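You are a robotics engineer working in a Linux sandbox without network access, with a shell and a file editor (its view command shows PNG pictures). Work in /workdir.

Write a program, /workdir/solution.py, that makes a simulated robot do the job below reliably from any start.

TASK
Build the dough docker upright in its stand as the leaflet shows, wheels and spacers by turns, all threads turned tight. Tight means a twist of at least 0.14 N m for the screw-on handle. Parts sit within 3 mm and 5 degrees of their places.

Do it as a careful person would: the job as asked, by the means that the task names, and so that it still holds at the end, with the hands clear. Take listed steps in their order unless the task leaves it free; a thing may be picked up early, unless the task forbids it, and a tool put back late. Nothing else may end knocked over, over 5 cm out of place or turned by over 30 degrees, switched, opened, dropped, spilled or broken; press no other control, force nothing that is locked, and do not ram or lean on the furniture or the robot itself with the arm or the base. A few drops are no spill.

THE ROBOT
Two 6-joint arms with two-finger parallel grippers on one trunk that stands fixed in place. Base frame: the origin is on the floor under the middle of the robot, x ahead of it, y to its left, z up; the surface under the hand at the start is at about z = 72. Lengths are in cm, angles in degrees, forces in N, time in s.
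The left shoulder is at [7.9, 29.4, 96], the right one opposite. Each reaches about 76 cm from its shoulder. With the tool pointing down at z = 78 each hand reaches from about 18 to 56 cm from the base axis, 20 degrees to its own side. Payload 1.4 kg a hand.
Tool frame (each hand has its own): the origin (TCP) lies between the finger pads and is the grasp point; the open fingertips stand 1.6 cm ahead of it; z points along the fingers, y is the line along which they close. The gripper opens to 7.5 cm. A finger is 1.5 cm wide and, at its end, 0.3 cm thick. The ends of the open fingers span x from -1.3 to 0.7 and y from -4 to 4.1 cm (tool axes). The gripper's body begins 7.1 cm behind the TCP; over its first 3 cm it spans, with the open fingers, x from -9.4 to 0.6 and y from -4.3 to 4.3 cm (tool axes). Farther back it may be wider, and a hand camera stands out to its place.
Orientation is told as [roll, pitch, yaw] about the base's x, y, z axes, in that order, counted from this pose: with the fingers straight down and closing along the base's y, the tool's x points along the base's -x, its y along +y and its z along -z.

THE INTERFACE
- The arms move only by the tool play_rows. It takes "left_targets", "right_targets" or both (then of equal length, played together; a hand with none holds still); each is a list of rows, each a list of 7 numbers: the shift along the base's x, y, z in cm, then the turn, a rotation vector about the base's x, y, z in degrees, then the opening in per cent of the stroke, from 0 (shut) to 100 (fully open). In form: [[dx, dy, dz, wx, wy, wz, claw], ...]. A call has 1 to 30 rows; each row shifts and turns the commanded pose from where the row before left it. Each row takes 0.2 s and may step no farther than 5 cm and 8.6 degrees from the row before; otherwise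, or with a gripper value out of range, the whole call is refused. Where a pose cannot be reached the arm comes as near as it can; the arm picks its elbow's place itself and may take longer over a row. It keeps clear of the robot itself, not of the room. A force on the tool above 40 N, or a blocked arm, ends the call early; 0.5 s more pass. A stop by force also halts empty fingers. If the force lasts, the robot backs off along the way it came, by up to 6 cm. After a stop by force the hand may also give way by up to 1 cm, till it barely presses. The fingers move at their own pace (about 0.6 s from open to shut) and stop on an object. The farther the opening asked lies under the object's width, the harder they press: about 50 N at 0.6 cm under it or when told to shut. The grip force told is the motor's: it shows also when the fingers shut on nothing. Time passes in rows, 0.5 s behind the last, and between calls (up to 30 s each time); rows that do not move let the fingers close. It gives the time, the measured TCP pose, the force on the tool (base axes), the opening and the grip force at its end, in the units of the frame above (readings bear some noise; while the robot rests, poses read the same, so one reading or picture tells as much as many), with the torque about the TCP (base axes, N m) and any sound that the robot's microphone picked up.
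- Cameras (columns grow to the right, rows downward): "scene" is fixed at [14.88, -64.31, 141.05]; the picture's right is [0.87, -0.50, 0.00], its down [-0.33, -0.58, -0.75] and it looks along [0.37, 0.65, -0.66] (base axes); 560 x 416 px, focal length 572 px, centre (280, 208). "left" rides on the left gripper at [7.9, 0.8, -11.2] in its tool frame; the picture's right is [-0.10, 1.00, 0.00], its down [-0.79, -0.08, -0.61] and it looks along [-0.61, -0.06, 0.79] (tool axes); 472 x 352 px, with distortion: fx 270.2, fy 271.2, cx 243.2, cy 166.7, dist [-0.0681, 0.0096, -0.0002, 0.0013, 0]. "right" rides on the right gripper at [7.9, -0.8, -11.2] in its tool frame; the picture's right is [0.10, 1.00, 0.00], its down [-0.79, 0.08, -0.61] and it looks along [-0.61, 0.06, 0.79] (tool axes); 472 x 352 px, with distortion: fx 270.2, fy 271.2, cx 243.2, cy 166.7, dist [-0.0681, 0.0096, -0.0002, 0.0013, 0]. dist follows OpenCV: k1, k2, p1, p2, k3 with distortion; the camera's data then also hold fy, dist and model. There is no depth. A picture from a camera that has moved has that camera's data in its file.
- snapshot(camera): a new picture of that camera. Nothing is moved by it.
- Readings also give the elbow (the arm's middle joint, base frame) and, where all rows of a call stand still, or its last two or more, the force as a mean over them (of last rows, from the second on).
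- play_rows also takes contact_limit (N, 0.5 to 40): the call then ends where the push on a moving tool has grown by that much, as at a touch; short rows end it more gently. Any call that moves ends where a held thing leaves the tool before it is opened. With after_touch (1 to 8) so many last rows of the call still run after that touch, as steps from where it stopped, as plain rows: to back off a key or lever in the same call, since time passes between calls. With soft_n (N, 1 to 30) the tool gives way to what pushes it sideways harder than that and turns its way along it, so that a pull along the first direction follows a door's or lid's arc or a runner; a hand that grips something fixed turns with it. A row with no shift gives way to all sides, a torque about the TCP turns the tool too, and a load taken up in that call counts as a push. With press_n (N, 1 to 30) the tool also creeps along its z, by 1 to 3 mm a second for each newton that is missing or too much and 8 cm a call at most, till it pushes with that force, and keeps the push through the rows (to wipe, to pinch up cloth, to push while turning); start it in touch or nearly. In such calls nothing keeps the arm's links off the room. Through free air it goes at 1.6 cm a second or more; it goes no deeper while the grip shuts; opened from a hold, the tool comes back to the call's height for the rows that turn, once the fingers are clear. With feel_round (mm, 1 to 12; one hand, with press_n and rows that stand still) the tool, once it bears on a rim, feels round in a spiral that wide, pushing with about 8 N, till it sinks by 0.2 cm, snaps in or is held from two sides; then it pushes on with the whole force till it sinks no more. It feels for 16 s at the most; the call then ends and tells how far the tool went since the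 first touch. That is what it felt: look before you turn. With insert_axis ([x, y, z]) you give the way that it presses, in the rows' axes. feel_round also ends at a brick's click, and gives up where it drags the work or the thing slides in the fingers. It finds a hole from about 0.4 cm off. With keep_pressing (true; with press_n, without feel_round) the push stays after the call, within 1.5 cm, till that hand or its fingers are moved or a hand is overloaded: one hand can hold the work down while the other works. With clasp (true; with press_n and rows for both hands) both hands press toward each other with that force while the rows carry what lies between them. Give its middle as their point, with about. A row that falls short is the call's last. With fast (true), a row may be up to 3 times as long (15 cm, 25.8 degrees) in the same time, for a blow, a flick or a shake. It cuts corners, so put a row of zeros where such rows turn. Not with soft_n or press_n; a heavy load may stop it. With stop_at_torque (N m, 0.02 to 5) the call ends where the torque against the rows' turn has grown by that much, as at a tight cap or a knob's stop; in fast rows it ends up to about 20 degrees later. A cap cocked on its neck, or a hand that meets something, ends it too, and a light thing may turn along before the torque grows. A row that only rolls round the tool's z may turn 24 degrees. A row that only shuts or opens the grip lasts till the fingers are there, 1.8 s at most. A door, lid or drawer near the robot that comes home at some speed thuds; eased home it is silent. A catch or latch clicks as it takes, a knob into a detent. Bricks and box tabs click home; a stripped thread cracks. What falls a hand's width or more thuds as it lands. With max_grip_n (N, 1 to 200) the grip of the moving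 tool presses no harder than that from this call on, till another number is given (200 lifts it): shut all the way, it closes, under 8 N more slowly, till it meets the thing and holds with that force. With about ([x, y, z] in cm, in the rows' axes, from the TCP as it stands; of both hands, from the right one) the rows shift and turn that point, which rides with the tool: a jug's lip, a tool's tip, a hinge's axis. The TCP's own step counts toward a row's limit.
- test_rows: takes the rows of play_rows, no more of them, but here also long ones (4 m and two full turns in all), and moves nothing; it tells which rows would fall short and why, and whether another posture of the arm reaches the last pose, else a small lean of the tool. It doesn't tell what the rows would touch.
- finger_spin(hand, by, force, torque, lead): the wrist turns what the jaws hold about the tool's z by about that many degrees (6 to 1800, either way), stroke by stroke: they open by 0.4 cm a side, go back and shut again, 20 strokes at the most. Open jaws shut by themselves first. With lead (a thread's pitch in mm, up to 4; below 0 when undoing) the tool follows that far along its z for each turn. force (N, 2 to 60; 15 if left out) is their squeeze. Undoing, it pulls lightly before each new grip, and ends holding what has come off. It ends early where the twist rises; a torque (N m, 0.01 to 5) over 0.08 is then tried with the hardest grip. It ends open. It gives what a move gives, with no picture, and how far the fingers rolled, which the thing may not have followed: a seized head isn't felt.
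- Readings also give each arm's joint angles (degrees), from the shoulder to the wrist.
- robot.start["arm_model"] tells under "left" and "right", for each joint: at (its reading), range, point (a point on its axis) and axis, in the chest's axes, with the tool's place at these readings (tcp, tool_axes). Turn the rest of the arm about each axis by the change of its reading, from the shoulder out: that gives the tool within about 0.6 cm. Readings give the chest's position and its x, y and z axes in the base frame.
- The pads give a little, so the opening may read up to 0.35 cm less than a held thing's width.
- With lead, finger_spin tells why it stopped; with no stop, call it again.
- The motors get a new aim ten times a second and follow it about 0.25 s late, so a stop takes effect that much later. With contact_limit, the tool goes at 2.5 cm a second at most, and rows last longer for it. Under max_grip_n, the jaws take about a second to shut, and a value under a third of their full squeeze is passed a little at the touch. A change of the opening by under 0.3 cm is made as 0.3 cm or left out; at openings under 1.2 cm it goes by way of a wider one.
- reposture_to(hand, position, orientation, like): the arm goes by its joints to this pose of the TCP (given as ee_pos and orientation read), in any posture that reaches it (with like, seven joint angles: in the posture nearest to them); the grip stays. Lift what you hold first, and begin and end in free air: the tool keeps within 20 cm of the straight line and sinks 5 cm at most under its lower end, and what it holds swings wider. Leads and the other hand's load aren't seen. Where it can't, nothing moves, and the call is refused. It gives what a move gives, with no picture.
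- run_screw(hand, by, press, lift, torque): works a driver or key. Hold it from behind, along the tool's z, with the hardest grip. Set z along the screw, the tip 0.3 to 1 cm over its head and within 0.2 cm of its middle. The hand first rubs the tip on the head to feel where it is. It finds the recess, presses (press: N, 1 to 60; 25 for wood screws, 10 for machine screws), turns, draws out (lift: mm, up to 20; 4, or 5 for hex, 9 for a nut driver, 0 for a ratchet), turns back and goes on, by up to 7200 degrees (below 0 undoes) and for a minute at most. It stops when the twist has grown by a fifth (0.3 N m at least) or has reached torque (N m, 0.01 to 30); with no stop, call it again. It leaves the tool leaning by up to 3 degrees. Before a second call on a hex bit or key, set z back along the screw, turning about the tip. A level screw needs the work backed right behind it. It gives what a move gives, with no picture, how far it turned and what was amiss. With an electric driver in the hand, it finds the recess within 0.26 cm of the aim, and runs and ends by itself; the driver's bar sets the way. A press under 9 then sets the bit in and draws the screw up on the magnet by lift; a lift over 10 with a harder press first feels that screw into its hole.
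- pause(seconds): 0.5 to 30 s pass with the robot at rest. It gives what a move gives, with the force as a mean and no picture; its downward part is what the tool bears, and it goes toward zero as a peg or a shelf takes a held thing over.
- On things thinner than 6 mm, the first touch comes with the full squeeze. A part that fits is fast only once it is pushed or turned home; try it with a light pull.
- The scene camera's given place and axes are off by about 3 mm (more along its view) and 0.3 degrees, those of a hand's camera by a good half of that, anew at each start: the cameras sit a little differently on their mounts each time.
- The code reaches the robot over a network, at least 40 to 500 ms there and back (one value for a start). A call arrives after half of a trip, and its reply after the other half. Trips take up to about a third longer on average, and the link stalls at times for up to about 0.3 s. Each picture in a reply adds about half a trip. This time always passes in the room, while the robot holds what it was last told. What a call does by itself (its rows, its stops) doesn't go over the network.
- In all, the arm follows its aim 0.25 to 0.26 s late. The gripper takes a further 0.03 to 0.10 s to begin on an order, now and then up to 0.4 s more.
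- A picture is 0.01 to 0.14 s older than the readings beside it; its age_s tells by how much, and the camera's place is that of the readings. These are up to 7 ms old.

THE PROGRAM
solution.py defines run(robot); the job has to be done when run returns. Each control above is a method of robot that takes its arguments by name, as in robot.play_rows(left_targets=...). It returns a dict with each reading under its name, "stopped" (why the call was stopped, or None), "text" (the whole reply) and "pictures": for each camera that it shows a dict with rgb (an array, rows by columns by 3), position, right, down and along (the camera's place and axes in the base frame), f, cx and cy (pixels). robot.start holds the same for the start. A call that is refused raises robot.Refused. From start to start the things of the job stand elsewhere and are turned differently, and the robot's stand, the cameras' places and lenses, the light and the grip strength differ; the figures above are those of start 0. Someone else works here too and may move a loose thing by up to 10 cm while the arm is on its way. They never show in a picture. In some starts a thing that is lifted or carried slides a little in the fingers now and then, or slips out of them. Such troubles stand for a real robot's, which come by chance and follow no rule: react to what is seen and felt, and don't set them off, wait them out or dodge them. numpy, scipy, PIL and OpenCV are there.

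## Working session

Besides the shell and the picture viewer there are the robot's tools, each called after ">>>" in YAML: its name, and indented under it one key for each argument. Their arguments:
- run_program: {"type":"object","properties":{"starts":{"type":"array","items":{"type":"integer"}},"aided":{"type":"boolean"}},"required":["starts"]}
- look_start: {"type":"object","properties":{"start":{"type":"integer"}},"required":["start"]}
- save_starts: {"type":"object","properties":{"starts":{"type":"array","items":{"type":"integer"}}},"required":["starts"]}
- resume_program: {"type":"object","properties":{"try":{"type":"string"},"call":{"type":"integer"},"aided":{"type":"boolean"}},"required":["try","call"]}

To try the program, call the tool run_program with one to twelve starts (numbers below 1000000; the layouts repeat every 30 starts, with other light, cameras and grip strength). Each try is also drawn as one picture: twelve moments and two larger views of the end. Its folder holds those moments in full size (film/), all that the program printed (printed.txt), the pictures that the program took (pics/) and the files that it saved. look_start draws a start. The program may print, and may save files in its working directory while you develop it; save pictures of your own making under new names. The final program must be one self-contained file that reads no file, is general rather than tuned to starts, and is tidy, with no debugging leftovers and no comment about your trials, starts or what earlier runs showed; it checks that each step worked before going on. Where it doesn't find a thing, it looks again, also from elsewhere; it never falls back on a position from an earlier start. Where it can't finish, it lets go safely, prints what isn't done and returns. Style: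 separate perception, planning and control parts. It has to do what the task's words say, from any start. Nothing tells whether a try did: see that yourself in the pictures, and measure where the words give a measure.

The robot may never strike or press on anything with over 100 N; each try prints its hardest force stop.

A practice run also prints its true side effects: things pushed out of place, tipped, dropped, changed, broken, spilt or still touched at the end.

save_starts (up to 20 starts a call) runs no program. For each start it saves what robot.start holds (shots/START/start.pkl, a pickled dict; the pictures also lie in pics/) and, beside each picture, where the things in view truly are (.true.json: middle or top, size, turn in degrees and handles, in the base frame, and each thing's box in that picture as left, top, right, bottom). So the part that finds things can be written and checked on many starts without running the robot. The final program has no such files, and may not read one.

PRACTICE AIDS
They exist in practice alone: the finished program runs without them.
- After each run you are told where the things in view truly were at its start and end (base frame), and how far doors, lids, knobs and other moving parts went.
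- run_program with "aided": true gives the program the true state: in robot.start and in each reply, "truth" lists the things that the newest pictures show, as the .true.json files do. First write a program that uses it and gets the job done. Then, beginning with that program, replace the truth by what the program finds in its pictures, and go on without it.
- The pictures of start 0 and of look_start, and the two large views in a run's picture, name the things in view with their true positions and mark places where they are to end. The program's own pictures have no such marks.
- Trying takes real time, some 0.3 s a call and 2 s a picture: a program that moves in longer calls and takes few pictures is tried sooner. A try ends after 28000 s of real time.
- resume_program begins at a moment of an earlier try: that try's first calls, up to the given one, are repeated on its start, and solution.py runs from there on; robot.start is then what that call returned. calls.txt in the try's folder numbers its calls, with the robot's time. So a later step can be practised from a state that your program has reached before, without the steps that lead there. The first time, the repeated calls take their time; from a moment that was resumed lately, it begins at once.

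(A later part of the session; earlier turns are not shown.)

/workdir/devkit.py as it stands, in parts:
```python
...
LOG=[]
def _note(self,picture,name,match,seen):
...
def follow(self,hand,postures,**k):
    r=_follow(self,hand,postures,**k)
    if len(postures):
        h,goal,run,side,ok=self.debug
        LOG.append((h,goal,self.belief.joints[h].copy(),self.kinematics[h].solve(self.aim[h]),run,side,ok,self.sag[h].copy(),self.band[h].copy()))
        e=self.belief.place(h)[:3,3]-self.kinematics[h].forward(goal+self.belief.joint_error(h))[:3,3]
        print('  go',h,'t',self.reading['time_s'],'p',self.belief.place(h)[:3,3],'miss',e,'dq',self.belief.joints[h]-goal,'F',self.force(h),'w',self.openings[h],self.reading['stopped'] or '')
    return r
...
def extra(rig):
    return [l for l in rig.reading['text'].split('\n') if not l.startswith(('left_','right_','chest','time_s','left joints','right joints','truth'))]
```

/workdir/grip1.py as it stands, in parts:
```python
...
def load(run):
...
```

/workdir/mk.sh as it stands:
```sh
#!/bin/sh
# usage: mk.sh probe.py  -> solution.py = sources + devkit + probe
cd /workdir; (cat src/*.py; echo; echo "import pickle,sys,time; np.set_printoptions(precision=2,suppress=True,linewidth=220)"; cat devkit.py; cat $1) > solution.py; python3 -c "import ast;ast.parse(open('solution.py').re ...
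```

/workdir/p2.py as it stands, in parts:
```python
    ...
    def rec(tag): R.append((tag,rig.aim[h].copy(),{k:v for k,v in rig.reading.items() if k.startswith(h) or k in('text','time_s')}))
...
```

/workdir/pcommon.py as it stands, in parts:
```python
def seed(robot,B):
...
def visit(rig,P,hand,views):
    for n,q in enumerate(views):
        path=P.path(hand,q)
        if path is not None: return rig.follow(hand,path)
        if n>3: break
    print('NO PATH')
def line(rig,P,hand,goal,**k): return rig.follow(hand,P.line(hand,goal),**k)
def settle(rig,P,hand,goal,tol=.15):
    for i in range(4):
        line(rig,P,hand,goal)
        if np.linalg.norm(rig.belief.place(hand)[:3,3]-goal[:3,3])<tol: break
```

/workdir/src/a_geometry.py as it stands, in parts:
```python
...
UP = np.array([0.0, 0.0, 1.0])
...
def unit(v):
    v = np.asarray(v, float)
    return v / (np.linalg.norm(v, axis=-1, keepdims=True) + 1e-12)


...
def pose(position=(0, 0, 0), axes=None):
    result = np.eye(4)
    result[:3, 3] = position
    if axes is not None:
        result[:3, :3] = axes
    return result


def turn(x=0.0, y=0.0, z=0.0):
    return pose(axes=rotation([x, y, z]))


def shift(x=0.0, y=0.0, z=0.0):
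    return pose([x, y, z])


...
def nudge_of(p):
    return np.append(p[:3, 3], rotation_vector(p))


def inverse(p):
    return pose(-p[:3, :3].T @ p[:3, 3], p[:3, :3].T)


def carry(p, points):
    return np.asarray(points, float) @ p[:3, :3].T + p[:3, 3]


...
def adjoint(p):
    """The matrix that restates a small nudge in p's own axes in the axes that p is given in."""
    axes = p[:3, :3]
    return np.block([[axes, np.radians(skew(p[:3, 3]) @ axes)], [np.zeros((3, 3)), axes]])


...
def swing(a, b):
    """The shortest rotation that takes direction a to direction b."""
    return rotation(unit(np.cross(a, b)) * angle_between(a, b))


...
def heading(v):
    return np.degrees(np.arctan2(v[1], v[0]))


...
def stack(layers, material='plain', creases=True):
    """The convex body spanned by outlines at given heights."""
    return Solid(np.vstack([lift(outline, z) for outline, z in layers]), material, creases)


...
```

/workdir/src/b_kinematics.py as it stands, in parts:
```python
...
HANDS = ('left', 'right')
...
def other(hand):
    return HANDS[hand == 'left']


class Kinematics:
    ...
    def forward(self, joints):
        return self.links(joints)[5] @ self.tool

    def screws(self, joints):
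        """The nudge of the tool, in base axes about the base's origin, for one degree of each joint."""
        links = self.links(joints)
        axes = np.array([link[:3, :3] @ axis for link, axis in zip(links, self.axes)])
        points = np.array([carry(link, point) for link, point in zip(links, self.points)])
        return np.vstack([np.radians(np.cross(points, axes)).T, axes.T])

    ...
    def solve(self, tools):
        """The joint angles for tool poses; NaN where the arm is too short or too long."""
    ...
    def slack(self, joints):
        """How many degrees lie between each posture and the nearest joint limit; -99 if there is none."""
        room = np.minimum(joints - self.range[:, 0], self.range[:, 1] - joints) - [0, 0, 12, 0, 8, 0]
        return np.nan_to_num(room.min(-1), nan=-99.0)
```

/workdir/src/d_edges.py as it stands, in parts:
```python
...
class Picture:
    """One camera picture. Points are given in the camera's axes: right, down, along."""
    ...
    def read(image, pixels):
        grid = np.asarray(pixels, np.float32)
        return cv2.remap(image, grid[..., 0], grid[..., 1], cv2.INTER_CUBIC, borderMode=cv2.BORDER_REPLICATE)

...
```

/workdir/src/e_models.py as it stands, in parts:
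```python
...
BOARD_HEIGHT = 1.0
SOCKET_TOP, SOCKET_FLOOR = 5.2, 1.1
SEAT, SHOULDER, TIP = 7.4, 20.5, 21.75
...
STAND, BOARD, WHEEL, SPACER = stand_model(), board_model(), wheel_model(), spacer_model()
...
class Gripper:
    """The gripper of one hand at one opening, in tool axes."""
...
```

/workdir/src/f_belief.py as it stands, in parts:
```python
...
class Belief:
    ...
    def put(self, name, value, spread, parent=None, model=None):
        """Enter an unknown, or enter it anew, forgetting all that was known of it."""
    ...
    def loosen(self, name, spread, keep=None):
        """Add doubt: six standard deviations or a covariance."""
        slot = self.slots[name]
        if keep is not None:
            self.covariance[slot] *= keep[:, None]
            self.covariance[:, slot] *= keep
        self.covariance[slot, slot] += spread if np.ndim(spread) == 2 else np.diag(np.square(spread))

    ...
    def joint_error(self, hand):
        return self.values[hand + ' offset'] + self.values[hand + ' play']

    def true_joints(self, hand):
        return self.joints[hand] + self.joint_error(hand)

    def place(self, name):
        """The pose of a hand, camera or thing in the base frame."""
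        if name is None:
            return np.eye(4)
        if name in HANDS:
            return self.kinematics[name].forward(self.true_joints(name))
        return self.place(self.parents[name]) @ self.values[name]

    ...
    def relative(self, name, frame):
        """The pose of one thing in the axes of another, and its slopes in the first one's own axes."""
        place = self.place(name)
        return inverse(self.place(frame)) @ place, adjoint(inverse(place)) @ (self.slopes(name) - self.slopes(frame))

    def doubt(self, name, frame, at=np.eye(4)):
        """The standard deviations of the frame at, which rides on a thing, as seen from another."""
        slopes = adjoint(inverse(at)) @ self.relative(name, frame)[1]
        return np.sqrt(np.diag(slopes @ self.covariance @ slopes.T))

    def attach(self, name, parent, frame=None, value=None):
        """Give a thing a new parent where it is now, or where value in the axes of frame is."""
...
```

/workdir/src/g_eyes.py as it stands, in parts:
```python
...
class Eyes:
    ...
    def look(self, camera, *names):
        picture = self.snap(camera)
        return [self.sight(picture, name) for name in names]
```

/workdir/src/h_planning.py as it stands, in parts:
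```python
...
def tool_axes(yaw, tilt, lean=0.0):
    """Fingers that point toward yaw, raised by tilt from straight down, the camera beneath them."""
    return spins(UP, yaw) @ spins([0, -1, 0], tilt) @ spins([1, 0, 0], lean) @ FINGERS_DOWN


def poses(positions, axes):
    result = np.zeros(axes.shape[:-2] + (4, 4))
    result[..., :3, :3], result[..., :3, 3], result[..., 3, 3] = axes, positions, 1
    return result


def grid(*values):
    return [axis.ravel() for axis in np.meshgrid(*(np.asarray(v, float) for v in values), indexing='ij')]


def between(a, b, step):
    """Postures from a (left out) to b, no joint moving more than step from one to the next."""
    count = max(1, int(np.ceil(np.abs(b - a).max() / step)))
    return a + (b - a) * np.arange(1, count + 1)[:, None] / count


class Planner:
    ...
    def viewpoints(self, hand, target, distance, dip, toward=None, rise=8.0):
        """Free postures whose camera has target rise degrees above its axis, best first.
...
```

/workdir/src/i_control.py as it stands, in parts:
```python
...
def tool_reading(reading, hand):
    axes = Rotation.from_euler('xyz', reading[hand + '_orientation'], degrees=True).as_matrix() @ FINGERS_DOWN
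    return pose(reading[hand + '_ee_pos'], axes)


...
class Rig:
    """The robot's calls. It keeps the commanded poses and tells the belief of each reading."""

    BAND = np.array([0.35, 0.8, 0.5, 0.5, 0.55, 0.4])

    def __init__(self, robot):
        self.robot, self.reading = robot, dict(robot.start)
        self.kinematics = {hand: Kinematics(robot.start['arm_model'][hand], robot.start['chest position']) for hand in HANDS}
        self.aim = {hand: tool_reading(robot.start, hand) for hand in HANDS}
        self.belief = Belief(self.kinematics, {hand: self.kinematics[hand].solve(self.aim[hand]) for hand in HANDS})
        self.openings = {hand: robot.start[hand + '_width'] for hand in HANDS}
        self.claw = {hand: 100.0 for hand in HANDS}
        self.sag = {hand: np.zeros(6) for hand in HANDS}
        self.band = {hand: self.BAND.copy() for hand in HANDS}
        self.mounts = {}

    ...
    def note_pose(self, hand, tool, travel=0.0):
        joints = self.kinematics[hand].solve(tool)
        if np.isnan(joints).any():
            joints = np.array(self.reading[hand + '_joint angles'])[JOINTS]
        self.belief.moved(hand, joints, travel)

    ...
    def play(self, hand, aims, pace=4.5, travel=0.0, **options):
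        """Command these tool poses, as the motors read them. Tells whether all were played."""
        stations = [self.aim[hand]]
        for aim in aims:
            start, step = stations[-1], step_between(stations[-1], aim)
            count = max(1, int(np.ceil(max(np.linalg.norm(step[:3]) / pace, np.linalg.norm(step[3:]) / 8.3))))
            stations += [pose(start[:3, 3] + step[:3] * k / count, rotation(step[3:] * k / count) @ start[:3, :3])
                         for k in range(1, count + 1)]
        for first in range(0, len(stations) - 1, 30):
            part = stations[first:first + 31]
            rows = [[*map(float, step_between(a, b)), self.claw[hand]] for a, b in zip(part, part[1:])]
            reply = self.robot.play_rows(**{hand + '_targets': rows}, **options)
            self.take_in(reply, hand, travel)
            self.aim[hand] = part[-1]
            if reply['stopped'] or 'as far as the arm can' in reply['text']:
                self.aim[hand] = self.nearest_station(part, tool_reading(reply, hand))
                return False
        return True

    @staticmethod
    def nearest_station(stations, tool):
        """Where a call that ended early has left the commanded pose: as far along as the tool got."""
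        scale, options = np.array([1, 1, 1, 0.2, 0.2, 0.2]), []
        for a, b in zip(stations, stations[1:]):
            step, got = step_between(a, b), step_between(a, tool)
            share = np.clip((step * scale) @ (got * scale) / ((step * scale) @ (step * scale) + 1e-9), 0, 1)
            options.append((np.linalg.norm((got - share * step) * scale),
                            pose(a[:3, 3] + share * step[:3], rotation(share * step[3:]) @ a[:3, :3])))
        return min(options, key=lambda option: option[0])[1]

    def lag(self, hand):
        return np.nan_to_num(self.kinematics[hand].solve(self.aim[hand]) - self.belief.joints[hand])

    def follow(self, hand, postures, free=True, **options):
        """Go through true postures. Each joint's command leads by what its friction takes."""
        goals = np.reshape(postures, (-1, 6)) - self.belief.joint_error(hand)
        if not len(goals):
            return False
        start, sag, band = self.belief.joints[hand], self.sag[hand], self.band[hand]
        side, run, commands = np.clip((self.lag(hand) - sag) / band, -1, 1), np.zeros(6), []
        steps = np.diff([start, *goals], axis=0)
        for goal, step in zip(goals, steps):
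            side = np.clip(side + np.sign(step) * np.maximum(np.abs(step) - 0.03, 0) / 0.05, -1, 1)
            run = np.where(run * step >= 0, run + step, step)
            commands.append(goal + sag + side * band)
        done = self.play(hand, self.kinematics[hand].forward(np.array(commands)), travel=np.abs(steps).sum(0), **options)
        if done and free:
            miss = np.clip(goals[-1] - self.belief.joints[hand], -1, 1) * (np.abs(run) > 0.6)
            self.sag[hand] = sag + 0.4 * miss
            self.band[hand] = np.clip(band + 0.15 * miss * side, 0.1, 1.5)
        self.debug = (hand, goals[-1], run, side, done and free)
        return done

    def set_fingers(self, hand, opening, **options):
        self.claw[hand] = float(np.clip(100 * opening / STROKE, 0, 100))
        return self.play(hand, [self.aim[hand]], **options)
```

```bash
cd /workdir && python3 - <<'E'
import pickle
R,m=pickle.load(open('runs/011_start0/rec.pkl','rb'))
for i,(t,a,r) in enumerate(R):
    if t=='stop2': print(R[i-1][2]['text'][:900].split('right_ee_pos')[1][:200]); print([l for l in r['text'].split('\n') if not l.startswith('left')])
E
python3 - <<'E'
s=open('/workdir/src/i_control.py').read()
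a=s.index("            self.aim[hand] = part[-1]"); b=s.index("    def set_fingers")
s=s[:a]+'''            self.aim[hand] = part[-1]
            if reply['stopped'] or 'as far as the arm can' in reply['text']:
                self.aim[hand] = tool_reading(reply, hand)
                return False
        return True

    def lag(self, hand):
        return np.nan_to_num(self.kinematics[hand].solve(self.aim[hand]) - self.belief.joints[hand])

    def band(self, hand, joints):
        """By how much each joint trails its command as it slides. The shoulder's grows with its load."""
        out = self.kinematics[hand].forward(joints)[:2, 3] - self.kinematics[hand].points[0][:2]
        return self.bands[hand] * [1, np.linalg.norm(out) / 50, 1, 1, 1, 1]

    def follow(self, hand, postures, free=True, **options):
        """Go through true postures. Each joint's command leads by what its friction takes."""
        goals = np.reshape(postures, (-1, 6)) - self.belief.joint_error(hand)
        if not len(goals):
            return False
        sag, lead, run, commands = self.sag[hand], self.lag(hand), np.zeros(6), []
        steps = np.diff([self.belief.joints[hand], *goals], axis=0)
        for goal, step in zip(goals, steps):
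            run = np.where(run * step >= 0, run + step, step)
            side, band = np.sign(run), self.band(hand, goal)
            starting = sag + side * np.maximum(side * (lead - sag), 0.85 * band)
            lead = np.where(np.abs(run) > 0.5, sag + side * band, np.where(np.abs(run) > 0.05, starting, lead))
            commands.append(goal + lead)
        done = self.play(hand, self.kinematics[hand].forward(np.array(commands)), travel=np.abs(steps).sum(0), **options)
        if done and free:
            miss = np.clip(goals[-1] - self.belief.joints[hand], -1, 1) * (np.abs(run) > 0.5)
            self.sag[hand] = sag + 0.4 * miss
            self.bands[hand] = np.clip(self.bands[hand] + 0.1 * miss * side, 0.15, 1.5)
        self.debug = (hand, goals[-1], run, side, done and free)
        return done

    def point_slopes(self, hand, point):
        """How a point in base axes that rides on the tool moves for one degree of each joint."""
        return (adjoint(shift(*-point)) @ self.kinematics[hand].screws(self.belief.true_joints(hand)))[:3]

    def trim(self, hand, point, target, tolerance, height=0.15, tries=8):
        """Bring a point of the tool to a target with the wrist and the shoulder, the finest joints for it."""
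        for attempt in range(tries + 1):
            here = carry(self.belief.place(hand), point)
            miss = target - here
            if np.linalg.norm(miss[:2]) < tolerance and abs(miss[2]) < height or attempt == tries:
                return attempt < tries
            slopes, step = self.point_slopes(hand, here), np.zeros(6)
            step[[1, 3, 4]] = np.linalg.solve(slopes[:, [1, 3, 4]], miss)
            reach = np.abs(step) * np.linalg.norm(slopes, axis=0)
            step[reach < 0.6 * np.array([0, height, 0, tolerance, tolerance, 0])] = 0
            self.follow(hand, self.belief.true_joints(hand) + step)

    def lower(self, hand, point, depth, **options):
        """Lower a point of the tool by the shoulder alone, while friction holds the other joints."""
        step = np.zeros(6)
        step[1] = -depth / self.point_slopes(hand, carry(self.belief.place(hand), point))[2, 1]
        return self.follow(hand, between(self.belief.true_joints(hand), self.belief.true_joints(hand) + step, 0.4), free=False, **options)

'''+s[b:]
s=s.replace("BAND = np.array([0.35, 0.8, 0.5, 0.5, 0.55, 0.4])","BAND = np.array([0.3, 0.95, 0.48, 0.42, 0.47, 0.34])").replace("self.band = {hand","self.bands = {hand")
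open('/workdir/src/i_control.py','w').write(s)
s=open('/workdir/src/e_models.py').read()
s=s.replace("SOCKET_TOP, SOCKET_FLOOR = 5.2, 1.1","SOCKET_TOP, SOCKET_FLOOR = 5.2, 1.2")
open('/workdir/src/e_models.py','w').write(s)
s=open('/workdir/devkit.py').read()
s=s.replace("self.band[h].copy()","self.bands[h].copy()").replace("self.reading['stopped'] or '')","(self.reading['stopped'] or '')[:80])")
s+='''
_snap=Eyes.snap
PICS=[]
def snap(self,camera):
    p=_snap(self,camera); _note.n+=1; p.number=_note.n; p.marks=[]; p.truth=None
    B=self.belief
    PICS.append(dict(n=p.number,camera=camera,data=self.rig.last_picture,openings=dict(self.rig.openings),joints={h:B.joints[h].copy() for h in HANDS},places={n:B.place(n) for n in [*B.models,*HANDS,camera+' camera']}))
    return p
Eyes.snap=snap
def _picture(self,camera):
    r=self.robot.snapshot(camera=camera); self.last_picture=r['pictures'][camera]; self.last_truth=r.get('truth')
    picture=Picture(self.last_picture)
    if camera in HANDS: self.note_pose(camera,picture.pose@inverse(self.mounts[camera]))
    return picture
Rig.picture=_picture
def tell(rig,*names):
    t=rig.last_truth
    if t:
        for x in (t if isinstance(t,list) else t['things']):
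            if any(n in x['name'] for n in names) and 'board' not in x['name']: print('      TRUE',x['name'],x['centre'],'yaw',x.get('yaw'),'tilt',x.get('tilt'))
def dump():
    pickle.dump(LOG,open('lag.pkl','wb')); pickle.dump(PICS,open('pics.pkl','wb'))
'''
open('/workdir/devkit.py','w').write(s)
E
cat pcommon.py > p3.py && cat >> p3.py <<'E'
def ring_grasp(model,yaw,tilt):
    axes=tool_axes(yaw,tilt); d=np.stack([np.cos(np.radians(yaw)),np.sin(np.radians(yaw)),0*yaw],-1)
    return poses(-d*(.4 if model is WHEEL else .15)+[0,0,.2-model.height/2]-axes@Gripper.CORNER,axes)
def run(robot):
    rig=Rig(robot); B=rig.belief; eyes=Eyes(rig); P=Planner(B,rig.openings); seed(robot,B)
    at=lambda n:B.place(n)[:3,3]
    try:
        visit(rig,P,'right',P.viewpoints('right',at('parts board'),42,65))
        visit(rig,P,'left',P.viewpoints('left',at('stand'),32,55)); eyes.look('left','stand')
        visit(rig,P,'left',P.viewpoints('left',at('wheel board'),42,65)); eyes.look('left','wheel board',*[f'wheel {i}' for i in range(5)])
        visit(rig,P,'right',P.viewpoints('right',at('stand'),32,55)); eyes.look('right','stand')
        visit(rig,P,'right',P.viewpoints('right',at('parts board'),42,65)); eyes.look('right','parts board','spindle',*[f'spacer {i}' for i in range(4)])
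        h='right'; K=rig.kinematics[h]
        yaw,tilt=grid(np.arange(-180,180,10),[20,25,30,35])
        G=poses(np.c_[0*yaw,0*yaw,0*yaw+TIP-3.5],tool_axes(yaw,tilt)); S=B.place('spindle'); best=(-99,)
        for k in range(4):
            D=B.place('stand')@shift(z=SOCKET_FLOOR)@turn(z=90*k)
            sl=np.min([K.slack(K.solve(x)) for x in(S@G,shift(z=7)@S@G,S@G@shift(z=-5),D@G,shift(z=7)@D@G)],0)
            sc=np.minimum(sl,25)-tilt*.3-abs(K.solve(D@G)[:,5])*.1-abs(K.solve(S@G)[:,5])*.1; i=np.nanargmax(sc)
            if sc[i]>best[0]: best=(sc[i],G[i],k,yaw[i],tilt[i],sl[i])
        _,G,k=best[:3]
        visit(rig,P,h,[K.solve(S@G@shift(z=-6))]); eyes.look(h,'spindle')
        settle(rig,P,h,B.place('spindle')@G); eyes.look(h,'spindle')
        rig.set_fingers(h,0)
        slip=lambda n,s:B.loosen(n,adjoint(inverse(B.values[n]))@np.diag(np.square(s))@adjoint(inverse(B.values[n])).T)
        B.attach('spindle',h); slip('spindle',[.2,.3,.1,2,2,2])
        line(rig,P,h,shift(z=5)@B.place(h)); eyes.look(h,'spindle')
        goal=lambda z:B.place('stand')@shift(z=z)@turn(z=90*k)@inverse(B.values['spindle'])
        visit(rig,P,h,[K.solve(goal(SOCKET_TOP+3))])
        hd=heading(B.place(h)[:3,2])
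        visit(rig,P,'left',P.viewpoints('left',at('stand')+[0,0,7],21,25,toward=hd-90))
        eyes.look('left','stand','spindle'); eyes.look(h,'spindle')
        rel=lambda:print('rel',nudge_of(turn(z=-90*k)@B.relative('spindle','stand')[0]),B.doubt('spindle','stand'))
        line(rig,P,h,goal(SOCKET_TOP+.5))
        for i in range(2):
            out=unit((at('stand')-K.points[0])*[1,1,0])
            rig.trim(h,B.values['spindle'][:3,3],carry(B.place('stand'),[0,0,SOCKET_TOP+.35])+.13*out,.06); eyes.look('left','stand','spindle'); rel()
        rig.lower(h,B.values['spindle'][:3,3],1.0); slip('spindle',[.03,.03,.03,.2,.5,.3]); eyes.look('left','stand','spindle'); rel()
        line(rig,P,h,goal(SOCKET_FLOOR-.3),free=False); slip('spindle',[.03,.03,.03,.2,.5,.3]); eyes.look('left','stand','spindle'); rel(); tell(rig,'spindle','stand')
        rig.set_fingers(h,4); print(extra(rig)); B.put('spindle',shift(z=SOCKET_FLOOR)@turn(z=90*k),[.05,.05,.05,.7,.7,1],'stand')
        line(rig,P,h,B.place(h)@shift(z=-6)); eyes.look('left','stand','spindle'); eyes.look(h,'spindle'); rel(); tell(rig,'spindle','stand')
        rig.set_fingers(h,7.5)
        z=SEAT
        for name,h in(('wheel 0','left'),('spacer 1','right'),('wheel 1','left')):
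            print('=====',name)
            M=B.models[name]; K=rig.kinematics[h]; o=other(h)
            tip=lambda d=0:carry(B.place('spindle'),[0,0,TIP+d])
            visit(rig,P,o,P.viewpoints(o,tip(),26,15))
            W=B.place(name); W=pose(W[:3,3],swing(UP,W[:3,2])); hd=heading(at(name)-K.points[0])
            G=ring_grasp(M,np.array(hd),np.array(31.)); rig.claw[h]=100 if M is WHEEL else 55
            visit(rig,P,h,[K.solve(shift(z=5)@W@G)]); eyes.look(h,name)
            W=pose(at(name)); line(rig,P,h,shift(z=1)@W@G); eyes.look(h,name); W=pose(at(name)); 
            rig.trim(h,Gripper.CORNER,carry(W@G,Gripper.CORNER),.15,.1); eyes.look(h,name)
            print('corner',carry(inverse(pose(at(name)))@B.place(h),Gripper.CORNER))
            rig.set_fingers(h,0); print(rig.openings,extra(rig))
            B.attach(name,h); B.loosen(name,[.25,.25,.1,3,3,6])
            line(rig,P,h,shift(z=5)@B.place(h)); eyes.look(h,name); tell(rig,name[:-2])
            V=B.values[name]; up=V[:3,2]; print('in hand',V[:3,3],up,np.degrees(np.arctan2(-up[0],-up[2])))
            hd=heading(at('stand')-K.points[0])+(10 if h=='right' else -10)
            def goal(d):
                V=B.values[name]; A=tool_axes(hd,31.); A=swing(A@V[:3,2],B.place('spindle')[:3,2])@A
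                return pose(tip(d+M.height/2)-A@V[:3,3],A)
            visit(rig,P,h,[K.solve(goal(2.5))])
            visit(rig,P,o,P.viewpoints(o,tip(),19,10,toward=hd+(-105 if h=='right' else 105)))
            rel=lambda:print('rel',carry(B.relative(name,'spindle')[0],[0,0,-M.height/2])-[0,0,TIP],B.relative(name,'spindle')[0][:2,2]*57.3,B.doubt(name,'spindle'))
            eyes.look(o,'spindle',name); eyes.look(h,name,'spindle'); rel()
            line(rig,P,h,goal(.5))
            for i in range(2):
                rig.trim(h,carry(B.values[name],[0,0,-M.height/2]),tip(.35),.06); eyes.look(o,'spindle',name); eyes.look(h,name,'spindle'); rel()
            rig.lower(h,B.values[name][:3,3],1.2); eyes.look(o,'spindle',name); eyes.look(h,name,'spindle'); rel(); tell(rig,name[:-2],'spindle')
            for d in(-2.5,-6):
                line(rig,P,h,goal(d),free=False,pace=.6); B.loosen(name,[.03,.03,.03,1,1,1]); B.loosen('spindle',[0,0,0,.3,.3,.3]); eyes.look(o,'spindle',name); rel(); tell(rig,name[:-2],'spindle')
            rig.set_fingers(h,M.width+1.5); print(extra(rig))
            B.put(name,shift(z=z+M.height/2),[.03,.03,.3,.5,.5,10],'spindle'); z+=M.height
            line(rig,P,h,B.place(h)@shift(z=-7)); eyes.look(h,'spindle',name); tell(rig,name[:-2],'spindle'); rig.claw[h]=100
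    finally: dump()
E
./mk.sh p3.py
```

```text
: [40.87, 4.6, 79.66]
right_orientation: [0.3, -37.4, 45.5]
right_contact_force: [2.5, 0.9, 0.7]
right_wrist_torque: [-0.03, -0.02, 0.08]
right_width: 0.0
right_grasp_force: 37.0
right_joint angles: [
['time_s: 90.2', 'right_ee_pos: [40.51, 4.27, 78.93]', 'right_orientation: [0.3, -36.5, 45.6]', 'right_contact_force: [0.0, -1.5, 2.6]', 'right_mean force: [0.2, -0.37, 2.17]', 'right_wrist_torque: [-0.04, 0.07, 0.06]', 'right_width: 0.0', 'right_grasp_force: 37.2', 'right_joint angles: [44.6, 38.2, 0.0, 104.7, 0.6, 89.1, -0.8]', 'right_elbow: [19.0, -17.1, 116.82]', "right joints allow a turn about the tool's z of: [120.0, -120.0]", 'chest position: [-0.0, -0.01, 96.01]', 'chest axes: [[1.0, 0.0, 0.0], [0.0, 1.0, 0.0], [0.0, 0.0, 1.0]]']
```

>>> run_program:
  starts: [0]
  aided: true

```text
start 0: the program ran to its end; ended at 218 s after 189 calls; force stops 0; side effects: none; picture: runs/012_start0/film.png
truly, at the start (base frame, cm): docker stand middle [43.4, 7.6, 74.6], turned -30.0 degrees; docker spindle middle [40.6, -26.4, 83.9], turned -88.0 degrees; spiked wheel middle [32.1, 27.2, 73.9], turned -109.0 degrees; red spacer middle [51.2, -29.5, 73.5], turned -88.0 degrees; spiked wheel middle [34.3, 38.2, 73.9], turned -27.0 degrees; red spacer middle [27.0, -9.5, 73.5], turned 71.0 degrees; spiked wheel middle [54.8, 47.5, 73.9], turned -63.0 degrees; red spacer middle [26.1, -16.3, 73.5], turned -21.0 degrees; spiked wheel middle [45.8, 43.8, 73.9], turned -158.0 degrees; red spacer middle [46.9, -25.3, 73.5], turned -43.0 degrees; spiked wheel middle [48.8, 34.5, 73.9], turned 156.0 degrees; screw-on handle middle [45.7, -20.2, 74.2], turned 102.0 degrees; docker parts board middle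 [38.3, -19.5, 73.7], turned -88.0 degrees; spiked wheel board middle [43.2, 39.1, 72.5], turned -91.0 degrees; docker leaflet middle [69.8, -14.8, 85.3], turned -90.0 degrees
truly, at the end (base frame, cm): docker stand middle [43.4, 7.6, 74.6], turned -30.0 degrees; docker spindle middle [43.4, 7.6, 84.1], turned -30.0 degrees; spiked wheel middle [32.1, 27.2, 73.9], turned -109.0 degrees; red spacer middle [51.2, -29.5, 73.5], turned -88.0 degrees; spiked wheel middle [34.3, 38.2, 73.9], turned -27.0 degrees; red spacer middle [27.0, -9.5, 73.5], turned 71.0 degrees; red spacer middle [26.1, -16.3, 73.5], turned -21.0 degrees; red spacer middle [46.9, -25.3, 73.5], turned -43.0 degrees; screw-on handle middle [45.7, -20.2, 74.2], turned 102.0 degrees; docker parts board middle [38.3, -19.5, 73.7], turned -88.0 degrees; docker leaflet middle [69.8, -14.8, 85.3], turned -90.0 degrees; spiked wheel board middle [43.2, 39.1, 72.5], turned -91.0 degrees
, 73.9] yaw -27.0 tilt 0
      TRUE spiked wheel [54.8, 47.5, 73.9] yaw -63.0 tilt 0
      TRUE spiked wheel [45.8, 43.8, 73.9] yaw -158.0 tilt 0
      TRUE spiked wheel [48.8, 34.5, 73.9] yaw 156.0 tilt 0
  go left t 210.0 p [48.03 11.38 98.49] miss [2.9  1.88 1.57] dq [-3.27 -1.25  0.69 -5.52  1.5  -1.21] F [ 3.6 -0.5  1.1] w 0.0 
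   see  58 right  spindle   ok sup 0.59 len  200 share 0.22 surp   0.6 [-0.01 -0.09 -0.01 -0.07  0.21 -0.05]
   see  58 right  wheel 1   NO sup 0.16 len  488 share 0.94 surp  34.4 [ 0.57 -0.27 -1.26  0.23  5.98 -7.76]
rel [ 2.08  3.17 -1.03] [-5.9  -2.06] [0.34 0.33 0.24 3.21 3.22 6.18]
      TRUE docker spindle [43.4, 7.6, 84.1] yaw -30.0 tilt 0
      TRUE spiked wheel [32.1, 27.2, 73.9] yaw -109.0 tilt 0
      TRUE spiked wheel [34.3, 38.2, 73.9] yaw -27.0 tilt 0
      TRUE spiked wheel [54.8, 47.5, 73.9] yaw -63.0 tilt 0
      TRUE spiked wheel [45.8, 43.8, 73.9] yaw -158.0 tilt 0
      TRUE spiked wheel [48.8, 34.5, 73.9] yaw 156.0 tilt 0
  go left t 214.0 p [47.41 10.89 94.38] miss [2.21 1.47 0.94] dq [-3.01 -1.22  1.42 -5.09 -0.06 -0.57] F [ 3.1 -1.4  1.5] w 0.0 
   see  59 right  spindle   ok sup 0.64 len  194 share 0.22 surp   1.8 [-0.03 -0.1  -0.    0.24  0.4  -0.03]
   see  59 right  wheel 1   NO sup 0.18 len  430 share 0.86 surp   2.3 [-0.17  0.25  0.18  1.13  2.78  4.16]
rel [ 1.6   2.43 -5.07] [-5.11 -0.12] [0.35 0.34 0.26 3.37 3.37 6.27]
      TRUE docker spindle [43.4, 7.6, 84.1] yaw -30.0 tilt 0
      TRUE spiked wheel [32.1, 27.2, 73.9] yaw -109.0 tilt 0
      TRUE spiked wheel [34.3, 38.2, 73.9] yaw -27.0 tilt 0
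      TRUE spiked wheel [54.8, 47.5, 73.9] yaw -63.0 tilt 0
      TRUE spiked wheel [45.8, 43.8, 73.9] yaw -158.0 tilt 0
      TRUE spiked wheel [48.8, 34.5, 73.9] yaw 156.0 tilt 0
['stops so far: 1']
  go left t 217.7 p [ 45.91  13.76 101.56] miss [2.61 1.48 1.8 ] dq [-2.55  0.23 -2.01 -2.8   2.08 -1.14] F [ 4.8 -1.4  0.5] w 6.88 
   see  60 left   spindle   ok sup 0.75 len  291 share 0.37 surp   2.0 [-0.14  0.29 -0.05  0.22 -0.09  0.17]
   see  60 left   wheel 1   NO sup 0.19 len  155 share 0.23 surp   2.0 [ 0.03 -0.02  0.42 -0.11 -0.15  0.68]
      TRUE docker spindle [43.4, 7.6, 84.1] yaw -30.0 tilt 0
      TRUE spiked wheel [32.1, 27.2, 73.9] yaw -109.0 tilt 0
      TRUE spiked wheel [34.3, 38.2, 73.9] yaw -27.0 tilt 0
      TRUE spiked wheel [54.8, 47.5, 73.9] yaw -63.0 tilt 0
      TRUE spiked wheel [45.8, 43.8, 73.9] yaw -158.0 tilt 0
      TRUE spiked wheel [48.8, 34.5, 73.9] yaw 156.0 tilt 0
```

```bash
cd /workdir; grep -v TRUE runs/012_start0/printed.txt | cut -c1-170 | sed -n '20,110p'
```

```text
   see   4 right  spacer 3  ok sup 0.78 len   34 share 0.41 surp   1.4 [ 0.24 -0.63 -0.   -0.01 -0.04 -0.37]
  go right t 21.3 p [ 37.36 -26.59  96.56] miss [-0.05 -0.04  0.09] dq [-0.17 -0.51  0.37 -0.29 -0.21 -0.06] F [-0.1  1.5 -0.2] w 7.5 
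   see   5 right  spindle   ok sup 0.67 len  411 share 0.57 surp   4.0 [ 0.68  0.12  0.21  0.31 -0.98  0.02]
  go right t 23.4 p [ 40.35 -27.03  91.33] miss [ 0.02 -0.1  -0.01] dq [-0.04 -0.1   0.2  -0.3   0.22 -0.2 ] F [-1.4  0.3  0.6] w 7.5 
   see   6 right  spindle   ok sup 0.75 len  562 share 0.62 surp   1.7 [ 0.04 -0.05 -0.06 -0.5  -0.17  0.61]
  go right t 26.8 p [ 39.93 -27.14  95.63] miss [-0.42 -0.03 -0.54] dq [ 0.01  0.29  0.56  0.4  -0.02  0.03] F [-1.   0.4 -4.1] w 0.89 
   see   7 right  spindle   ok sup 0.76 len  509 share 0.57 surp   0.2 [ 0.06  0.03  0.04  0.25 -0.27 -0.25]
  go right t 31.8 p [43.37  7.34 97.87] miss [-0.18 -0.03 -0.46] dq [ 0.2   0.18  0.54 -0.01  0.39  0.41] F [ 0.1 -0.2 -1.5] w 0.89 
  go left t 37.7 p [38.36 12.15 81.58] miss [-0.09  0.07 -0.06] dq [-0.17 -0.03  0.05  0.22 -0.24  0.2 ] F [2.1 0.7 0.7] w 7.5 
   see   8 left   stand     ok sup 0.77 len  770 share 0.81 surp   2.1 [ 0.3   0.    0.13  0.69 -0.23 -0.2 ]
   see   8 left   spindle   ok sup 0.88 len  201 share 0.30 surp   4.1 [ 0.41  0.23  0.37  0.01 -0.15 -1.15]
   see   9 right  spindle   ok sup 0.77 len  509 share 0.57 surp   0.4 [ 0.   -0.02 -0.01 -0.02 -0.    0.02]
  go right t 39.7 p [43.34  7.12 95.73] miss [ 0.11 -0.11 -0.03] dq [-0.19  0.78 -1.45  1.26 -0.03  0.16] F [7.4 6.2 2.1] w 0.89 
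  go right t 40.5 p [43.29  7.06 95.36] miss [-0.21 -0.3  -0.36] dq [-0.06 -0.29  1.07 -0.02 -0.08 -0.48] F [2.9 1.8 3.2] w 0.89 
  go right t 41.4 p [43.45  7.26 95.54] miss [ 0.   -0.03 -0.18] dq [-0.01  0.26 -0.13  0.16  0.07  0.02] F [ 3.3  3.5 -0.2] w 0.89 
  go right t 42.3 p [43.4   7.31 95.52] miss [-0.06  0.   -0.2 ] dq [ 0.07  0.17  0.08  0.03  0.05 -0.03] F [ 0.6  0.7 -1.4] w 0.89 
  go right t 43.2 p [43.43  7.37 95.73] miss [0.01 0.04 0.01] dq [ 0.02 -0.16  0.31 -0.35 -0.02  0.03] F [ 4.1  3.6 -0.1] w 0.89 
  go right t 44.0 p [43.43  7.27 95.72] miss [ 0.02 -0.04  0.01] dq [-0.01  0.01 -0.05  0.09  0.1  -0.02] F [ 1.3  1.9 -0.9] w 0.89 
  go right t 44.9 p [43.46  7.31 95.81] miss [0.04 0.   0.08] dq [-0.07 -0.17  0.17 -0.23 -0.13 -0.05] F [ 2.2  2.5 -1.7] w 0.89 
  go right t 45.8 p [43.37  7.26 95.8 ] miss [-0.06 -0.02  0.01] dq [ 0.03 -0.19  0.3  -0.12  0.02  0.02] F [ 4.1  4.  -0.5] w 0.89 
   see  10 left   stand     ok sup 0.79 len  715 share 0.76 surp   0.2 [-0.02  0.   -0.01  0.09 -0.06 -0.02]
   see  10 left   spindle   ok sup 0.81 len  327 share 0.52 surp   7.0 [ 0.03 -0.15  0.01 -0.84  0.13  1.18]
rel [ 0.04 -0.05  5.63 -0.28  0.28  1.44] [0.1  0.04 0.03 0.22 0.32 0.59]
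  go right t 47.1 p [43.4   7.46 95.78] miss [0.03 0.21 0.02] dq [ 0.19 -0.18  0.45 -0.83  0.15  0.02] F [1.7 0.5 0.4] w 0.89 
  go right t 48.0 p [43.45  7.24 95.62] miss [ 0.16 -0.04 -0.08] dq [-0.1   0.3  -0.32  0.06  0.16 -0.02] F [2.2 1.8 1. ] w 0.89 
  go right t 49.1 p [43.27  7.08 95.72] miss [-0.06 -0.18 -0.05] dq [-0.11  0.03 -0.08  0.5  -0.05 -0.02] F [5.4 5.6 0.9] w 0.89 
  go right t 49.9 p [43.25  7.21 95.75] miss [-0.12 -0.03 -0.03] dq [ 0.07 -0.01 -0.01  0.25  0.   -0.02] F [ 3.6  4.1 -0.7] w 0.89 
  go right t 50.8 p [43.37  7.17 95.73] miss [ 0.03 -0.09 -0.06] dq [-0.03  0.14 -0.18  0.27  0.18 -0.02] F [ 0.3  0.6 -1.4] w 0.89 
  go right t 51.7 p [43.51  7.45 95.97] miss [0.14 0.19 0.22] dq [ 0.04 -0.16  0.03 -0.62 -0.    0.06] F [ 1.3  1.6 -1. ] w 0.89 
  go right t 52.6 p [43.37  7.18 95.57] miss [ 0.02 -0.08 -0.2 ] dq [ 0.04 -0.02  0.43 -0.27  0.39  0.  ] F [-2.3 -2.2 -1.1] w 0.89 
  go right t 53.4 p [43.21  7.2  95.96] miss [-0.1  -0.05  0.2 ] dq [ 0.    0.05 -0.62  0.82 -0.14 -0.09] F [6.7 6.5 0.7] w 0.89 
   see  11 left   stand     ok sup 0.77 len  726 share 0.77 surp   0.4 [ 0.01  0.    0.01  0.14 -0.06 -0.04]
   see  11 left   spindle   ok sup 0.79 len  323 share 0.51 surp   2.5 [ 0.02 -0.07 -0.03 -0.47  0.02  0.4 ]
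rel [-0.06 -0.11  5.71 -0.58  0.29  2.01] [0.09 0.03 0.03 0.2  0.32 0.49]
  go right t 55.2 p [43.35  7.26 95.13] miss [0.18 0.1  0.18] dq [-0.09 -0.01 -0.22 -0.3  -0.11  0.07] F [ 0.6  1.1 -0.3] w 0.89 
   see  12 left   stand     ok sup 0.81 len  685 share 0.73 surp   0.4 [ 0.04  0.   -0.01 -0.04 -0.07  0.04]
   see  12 left   spindle   ok sup 0.75 len  306 share 0.45 surp   2.0 [-0.05  0.09  0.17  0.05  0.05  0.16]
rel [-0.08 -0.03  5.06 -0.99  0.62  2.03] [0.11 0.04 0.04 0.22 0.38 0.51]
  go right t 56.9 p [43.08  7.19 91.59] miss [-0.01  0.09  0.51] dq [-0.07 -0.39 -0.35  0.34 -0.5  -0.16] F [4.1 3.3 1.3] w 0.89 
   see  13 left   stand     ok sup 0.80 len  680 share 0.72 surp   0.1 [ 0.02 -0.   -0.02 -0.01 -0.03  0.03]
   see  13 left   spindle   ok sup 0.80 len  327 share 0.49 surp   2.6 [ 0.04 -0.27 -0.08 -0.72  0.42 -0.03]
rel [-0.13 -0.02  1.3  -0.14  0.54  0.29] [0.14 0.05 0.04 0.25 0.43 0.57]
[]
  go right t 60.0 p [41.34  4.97 97.13] miss [0.23 0.15 0.54] dq [-0.12 -0.45 -0.12 -0.59 -0.22 -0.24] F [3.4 2.6 0.8] w 3.99 
   see  14 left   stand     ok sup 0.80 len  711 share 0.75 surp   0.2 [-0.01  0.    0.01  0.04 -0.08  0.04]
   see  14 left   spindle   ok sup 0.81 len  326 share 0.49 surp   3.0 [-0.03 -0.02  0.07 -0.18  0.9   0.2 ]
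   see  15 right  spindle   ok sup 0.82 len  344 share 0.45 surp   0.4 [ 0.1   0.12  0.03  0.18 -0.2  -0.06]
rel [ 0.   -0.03  1.25 -0.15  0.76  0.16] [0.05 0.03 0.03 0.24 0.28 0.76]
===== wheel 0
  go right t 64.4 p [41.02 -3.77 99.89] miss [0.07 0.07 0.3 ] dq [ 0.07 -0.49  0.24 -0.61  0.12  0.03] F [3.6 2.4 1.5] w 7.49 
  go left t 66.3 p [31.67 26.89 79.99] miss [ 0.55 -0.61  0.09] dq [ 0.79  0.68 -0.39 -1.29 -0.82 -0.59] F [ 2.6 -0.7 -2.1] w 7.5 
   see  16 left   wheel 0   ok sup 0.72 len  751 share 1.00 surp   1.2 [-0.14 -0.   -0.04  0.39  0.09  0.14]
  go left t 67.6 p [31.56 26.97 79.85] miss [ 0.41 -0.58  3.98] dq [  0.85 -12.27  -3.1   14.64  -0.64  -0.34] F [ 4.4 -0.9  0. ] w 7.5 
   see  17 left   wheel 0   ok sup 0.72 len  742 share 1.00 surp   0.5 [ 0.01  0.1  -0.    0.07  0.03  0.  ]
  go left t 68.9 p [31.51 27.03 79.8 ] miss [ 0.85 -0.54  5.  ] dq [ -0.1  -15.82   0.01  10.52  -1.71  -0.13] F [ 0.8 -1.   1. ] w 7.5 
  go left t 69.8 p [31.51 27.03 79.8 ] miss [ 0.84 -0.54  5.  ] dq [  0.   -15.81   0.02  10.52  -1.52   0.  ] F [ 0.3 -0.6  1.3] w 7.5 
  go left t 70.6 p [31.5  27.04 79.79] miss [ 0.83 -0.53  4.99] dq [ -0.   -15.81   0.03  10.51  -1.47   0.08] F [ 0.7 -0.4  1.4] w 7.5 
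  go left t 71.5 p [31.49 27.04 79.79] miss [ 0.83 -0.53  4.99] dq [  0.   -15.83   0.02  10.58  -1.49   0.  ] F [ 0.8 -0.7  1.2] w 7.5 
  go left t 72.4 p [31.44 27.06 79.74] miss [ 0.78 -0.5   4.94] dq [  0.05 -15.71  -0.05  10.76  -1.33   0.14] F [-0.4  0.5  1.5] w 7.5 
  go left t 73.3 p [31.44 27.07 79.74] miss [ 0.77 -0.5   4.95] dq [  0.   -15.75   0.    10.71  -1.43   0.  ] F [-0.5 -0.3  1.6] w 7.5 
  go left t 74.1 p [31.43 27.07 79.74] miss [ 0.76 -0.5   4.95] dq [  0.   -15.77   0.02  10.72  -1.43   0.  ] F [-1.5 -0.4  1.4] w 7.5 
  go left t 75.0 p [31.43 27.07 79.73] miss [ 0.76 -0.5   4.94] dq [  0.   -15.74   0.01  10.72  -1.43   0.  ] F [ 0.5 -0.9  2.1] w 7.5 
   see  18 left   wheel 0   ok sup 0.72 len  738 share 1.00 surp   0.2 [ 0.01 -0.01 -0.05 -0.08 -0.03  0.04]
corner [-0.12 -0.45  4.19]
{'left': 0.0, 'right': 7.49} []
  go left t 78.6 p [31.36 27.19 84.6 ] miss [-0.09  0.07 -0.12] dq [-0.05 -0.1   0.45 -0.43  0.14  0.04] F [-1.3 -0.7 -2.8] w 0.0 
   see  19 left   wheel 0   NO sup 0.05 len  738 share 1.00 surp   1.4 [-0.06 -0.02 -0.03 -0.89 -3.33  0.42]
in hand [2.74 0.41 5.19] [-0.52 -0.   -0.86] 31.19765438971483
  go left t 85.2 p [ 42.77   7.21 103.94] miss [-0.2   0.05 -0.31] dq [ 0.33 -0.08  0.63 -0.    0.79  0.49] F [-2.6  2.4 -2.7] w 0.0 
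  go right t 87.7 p [41.5  -1.64 96.47] miss [ 0.06 -0.05  0.05] dq [-0.02  0.04 -0.38  0.62  0.19 -0.23] F [0.7 0.5 1.6] w 7.49 
   see  20 right  spindle   ok sup 0.67 len  297 share 0.40 surp   3.0 [-0.08  0.23  0.55  0.5   0.02  0.04]
   see  20 right  wheel 0   NO sup 0.08 len  405 share 1.00 surp   0.7 [-0.06 -0.09 -0.02 -1.55  1.79 -1.6 ]
   see  21 left   wheel 0   NO sup 0.13 len  736 share 1.00 surp   3.2 [-0.19 -0.32  0.04 -0.84  1.98 -4.51]
   see  21 left   spindle   ok sup 0.64 len   95 share 0.14 surp   5.8 [ 0.97  0.1   0.39  0.27 -0.88  0.02]
rel [-0.87 -0.07  1.83] [ 1.53 -0.13] [0.26 0.3  0.2  3.03 3.02 6.06]
  go left t 89.8 p [ 43.05   7.07 102.37] miss [-0.09  0.17 -0.06] dq [-0.03 -0.21  0.34  0.07  0.34  0.34] F [ 4.5 -1.8  1.9] w 0.0 
  go left t 90.7 p [ 43.03   7.03 102.25] miss [-0.    0.05  0.1 ] dq [ 0.06 -0.16  0.01  0.03  0.3  -0.04] F [-1.9  0.2  0.1] w 0.0 
  go left t 91.6 p [ 43.01   6.99 102.25] miss [-0.    0.02  0.11] dq [-0.05 -0.13 -0.03  0.02 -0.08  0.04] F [-0.1  0.2  0.4] w 0.0 
   see  22 right  spindle   ok sup 0.67 len  293 share 0.39 surp   2.3 [ 0.02 -0.11 -0.2  -0.08  0.05 -0.05]
   see  22 right  wheel 0   NO sup 0.21 len  413 share 1.00 surp   0.7 [-0.    0.07 -0.06 -0.63  0.09  4.55]
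   see  23 left   wheel 0   NO sup 0.14 len  747 share 1.00 surp   3.3 [-0.36 -0.09 -0.12  0.29  0.92  0.37]
   see  23 left   spindle   ok sup 0.80 len   67 share 0.10 surp   3.4 [ 0.48  0.15  0.12  0.11 -0.39  0.08]
rel [-0.39 -0.12  0.34] [0.39 0.35] [0.26 0.3  0.19 3.03 3.02 6.06]
  go left t 93.6 p [ 43.17   6.96 102.03] miss [ 0.12  0.03 -0.15] dq [ 0.05  0.38 -0.25  0.09  0.38 -0.22] F [ 1.9 -0.8  2.2] w 0.0 
  go left t 94.7 p [ 43.08   7.04 102.13] miss [ 0.04  0.13 -0.02] dq [-0.15  0.05 -0.06  0.14  0.06 -0.05] F [ 5.8 -3.4  3.4] w 0.0 
  go left t 95.5 p [ 43.08   7.   102.11] miss [ 0.03  0.06 -0.04] dq [ 0.09  0.03 -0.    0.04  0.43 -0.1 ] F [ 0.1  0.1 -0.6] w 0.0 
  go left t 96.4 p [ 43.06   6.94 102.13] miss [0.03 0.01 0.01] dq [-0.04  0.06 -0.1   0.06 -0.02 -0.03] F [ 1.  -0.5 -0.2] w 0.0 
   see  24 right  spindle   ok sup 0.69 len  289 share 0.38 surp   1.6 [-0.01 -0.1  -0.18 -0.15  0.05 -0.07]
   see  24 right  wheel 0   NO sup 0.18 len  403 share 1.00 surp   2.1 [ 0.09  0.06  0.2  -0.69  0.78  5.99]
   see  25 left   wheel 0   NO sup 0.15 len  745 share 1.00 surp   2.8 [-0.28 -0.14 -0.13  0.42 -0.04 -0.12]
   see  25 left   spindle   ok sup 0.75 len   75 share 0.11 surp   1.1 [ 0.18  0.1   0.03  0.13 -0.11  0.04]
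```

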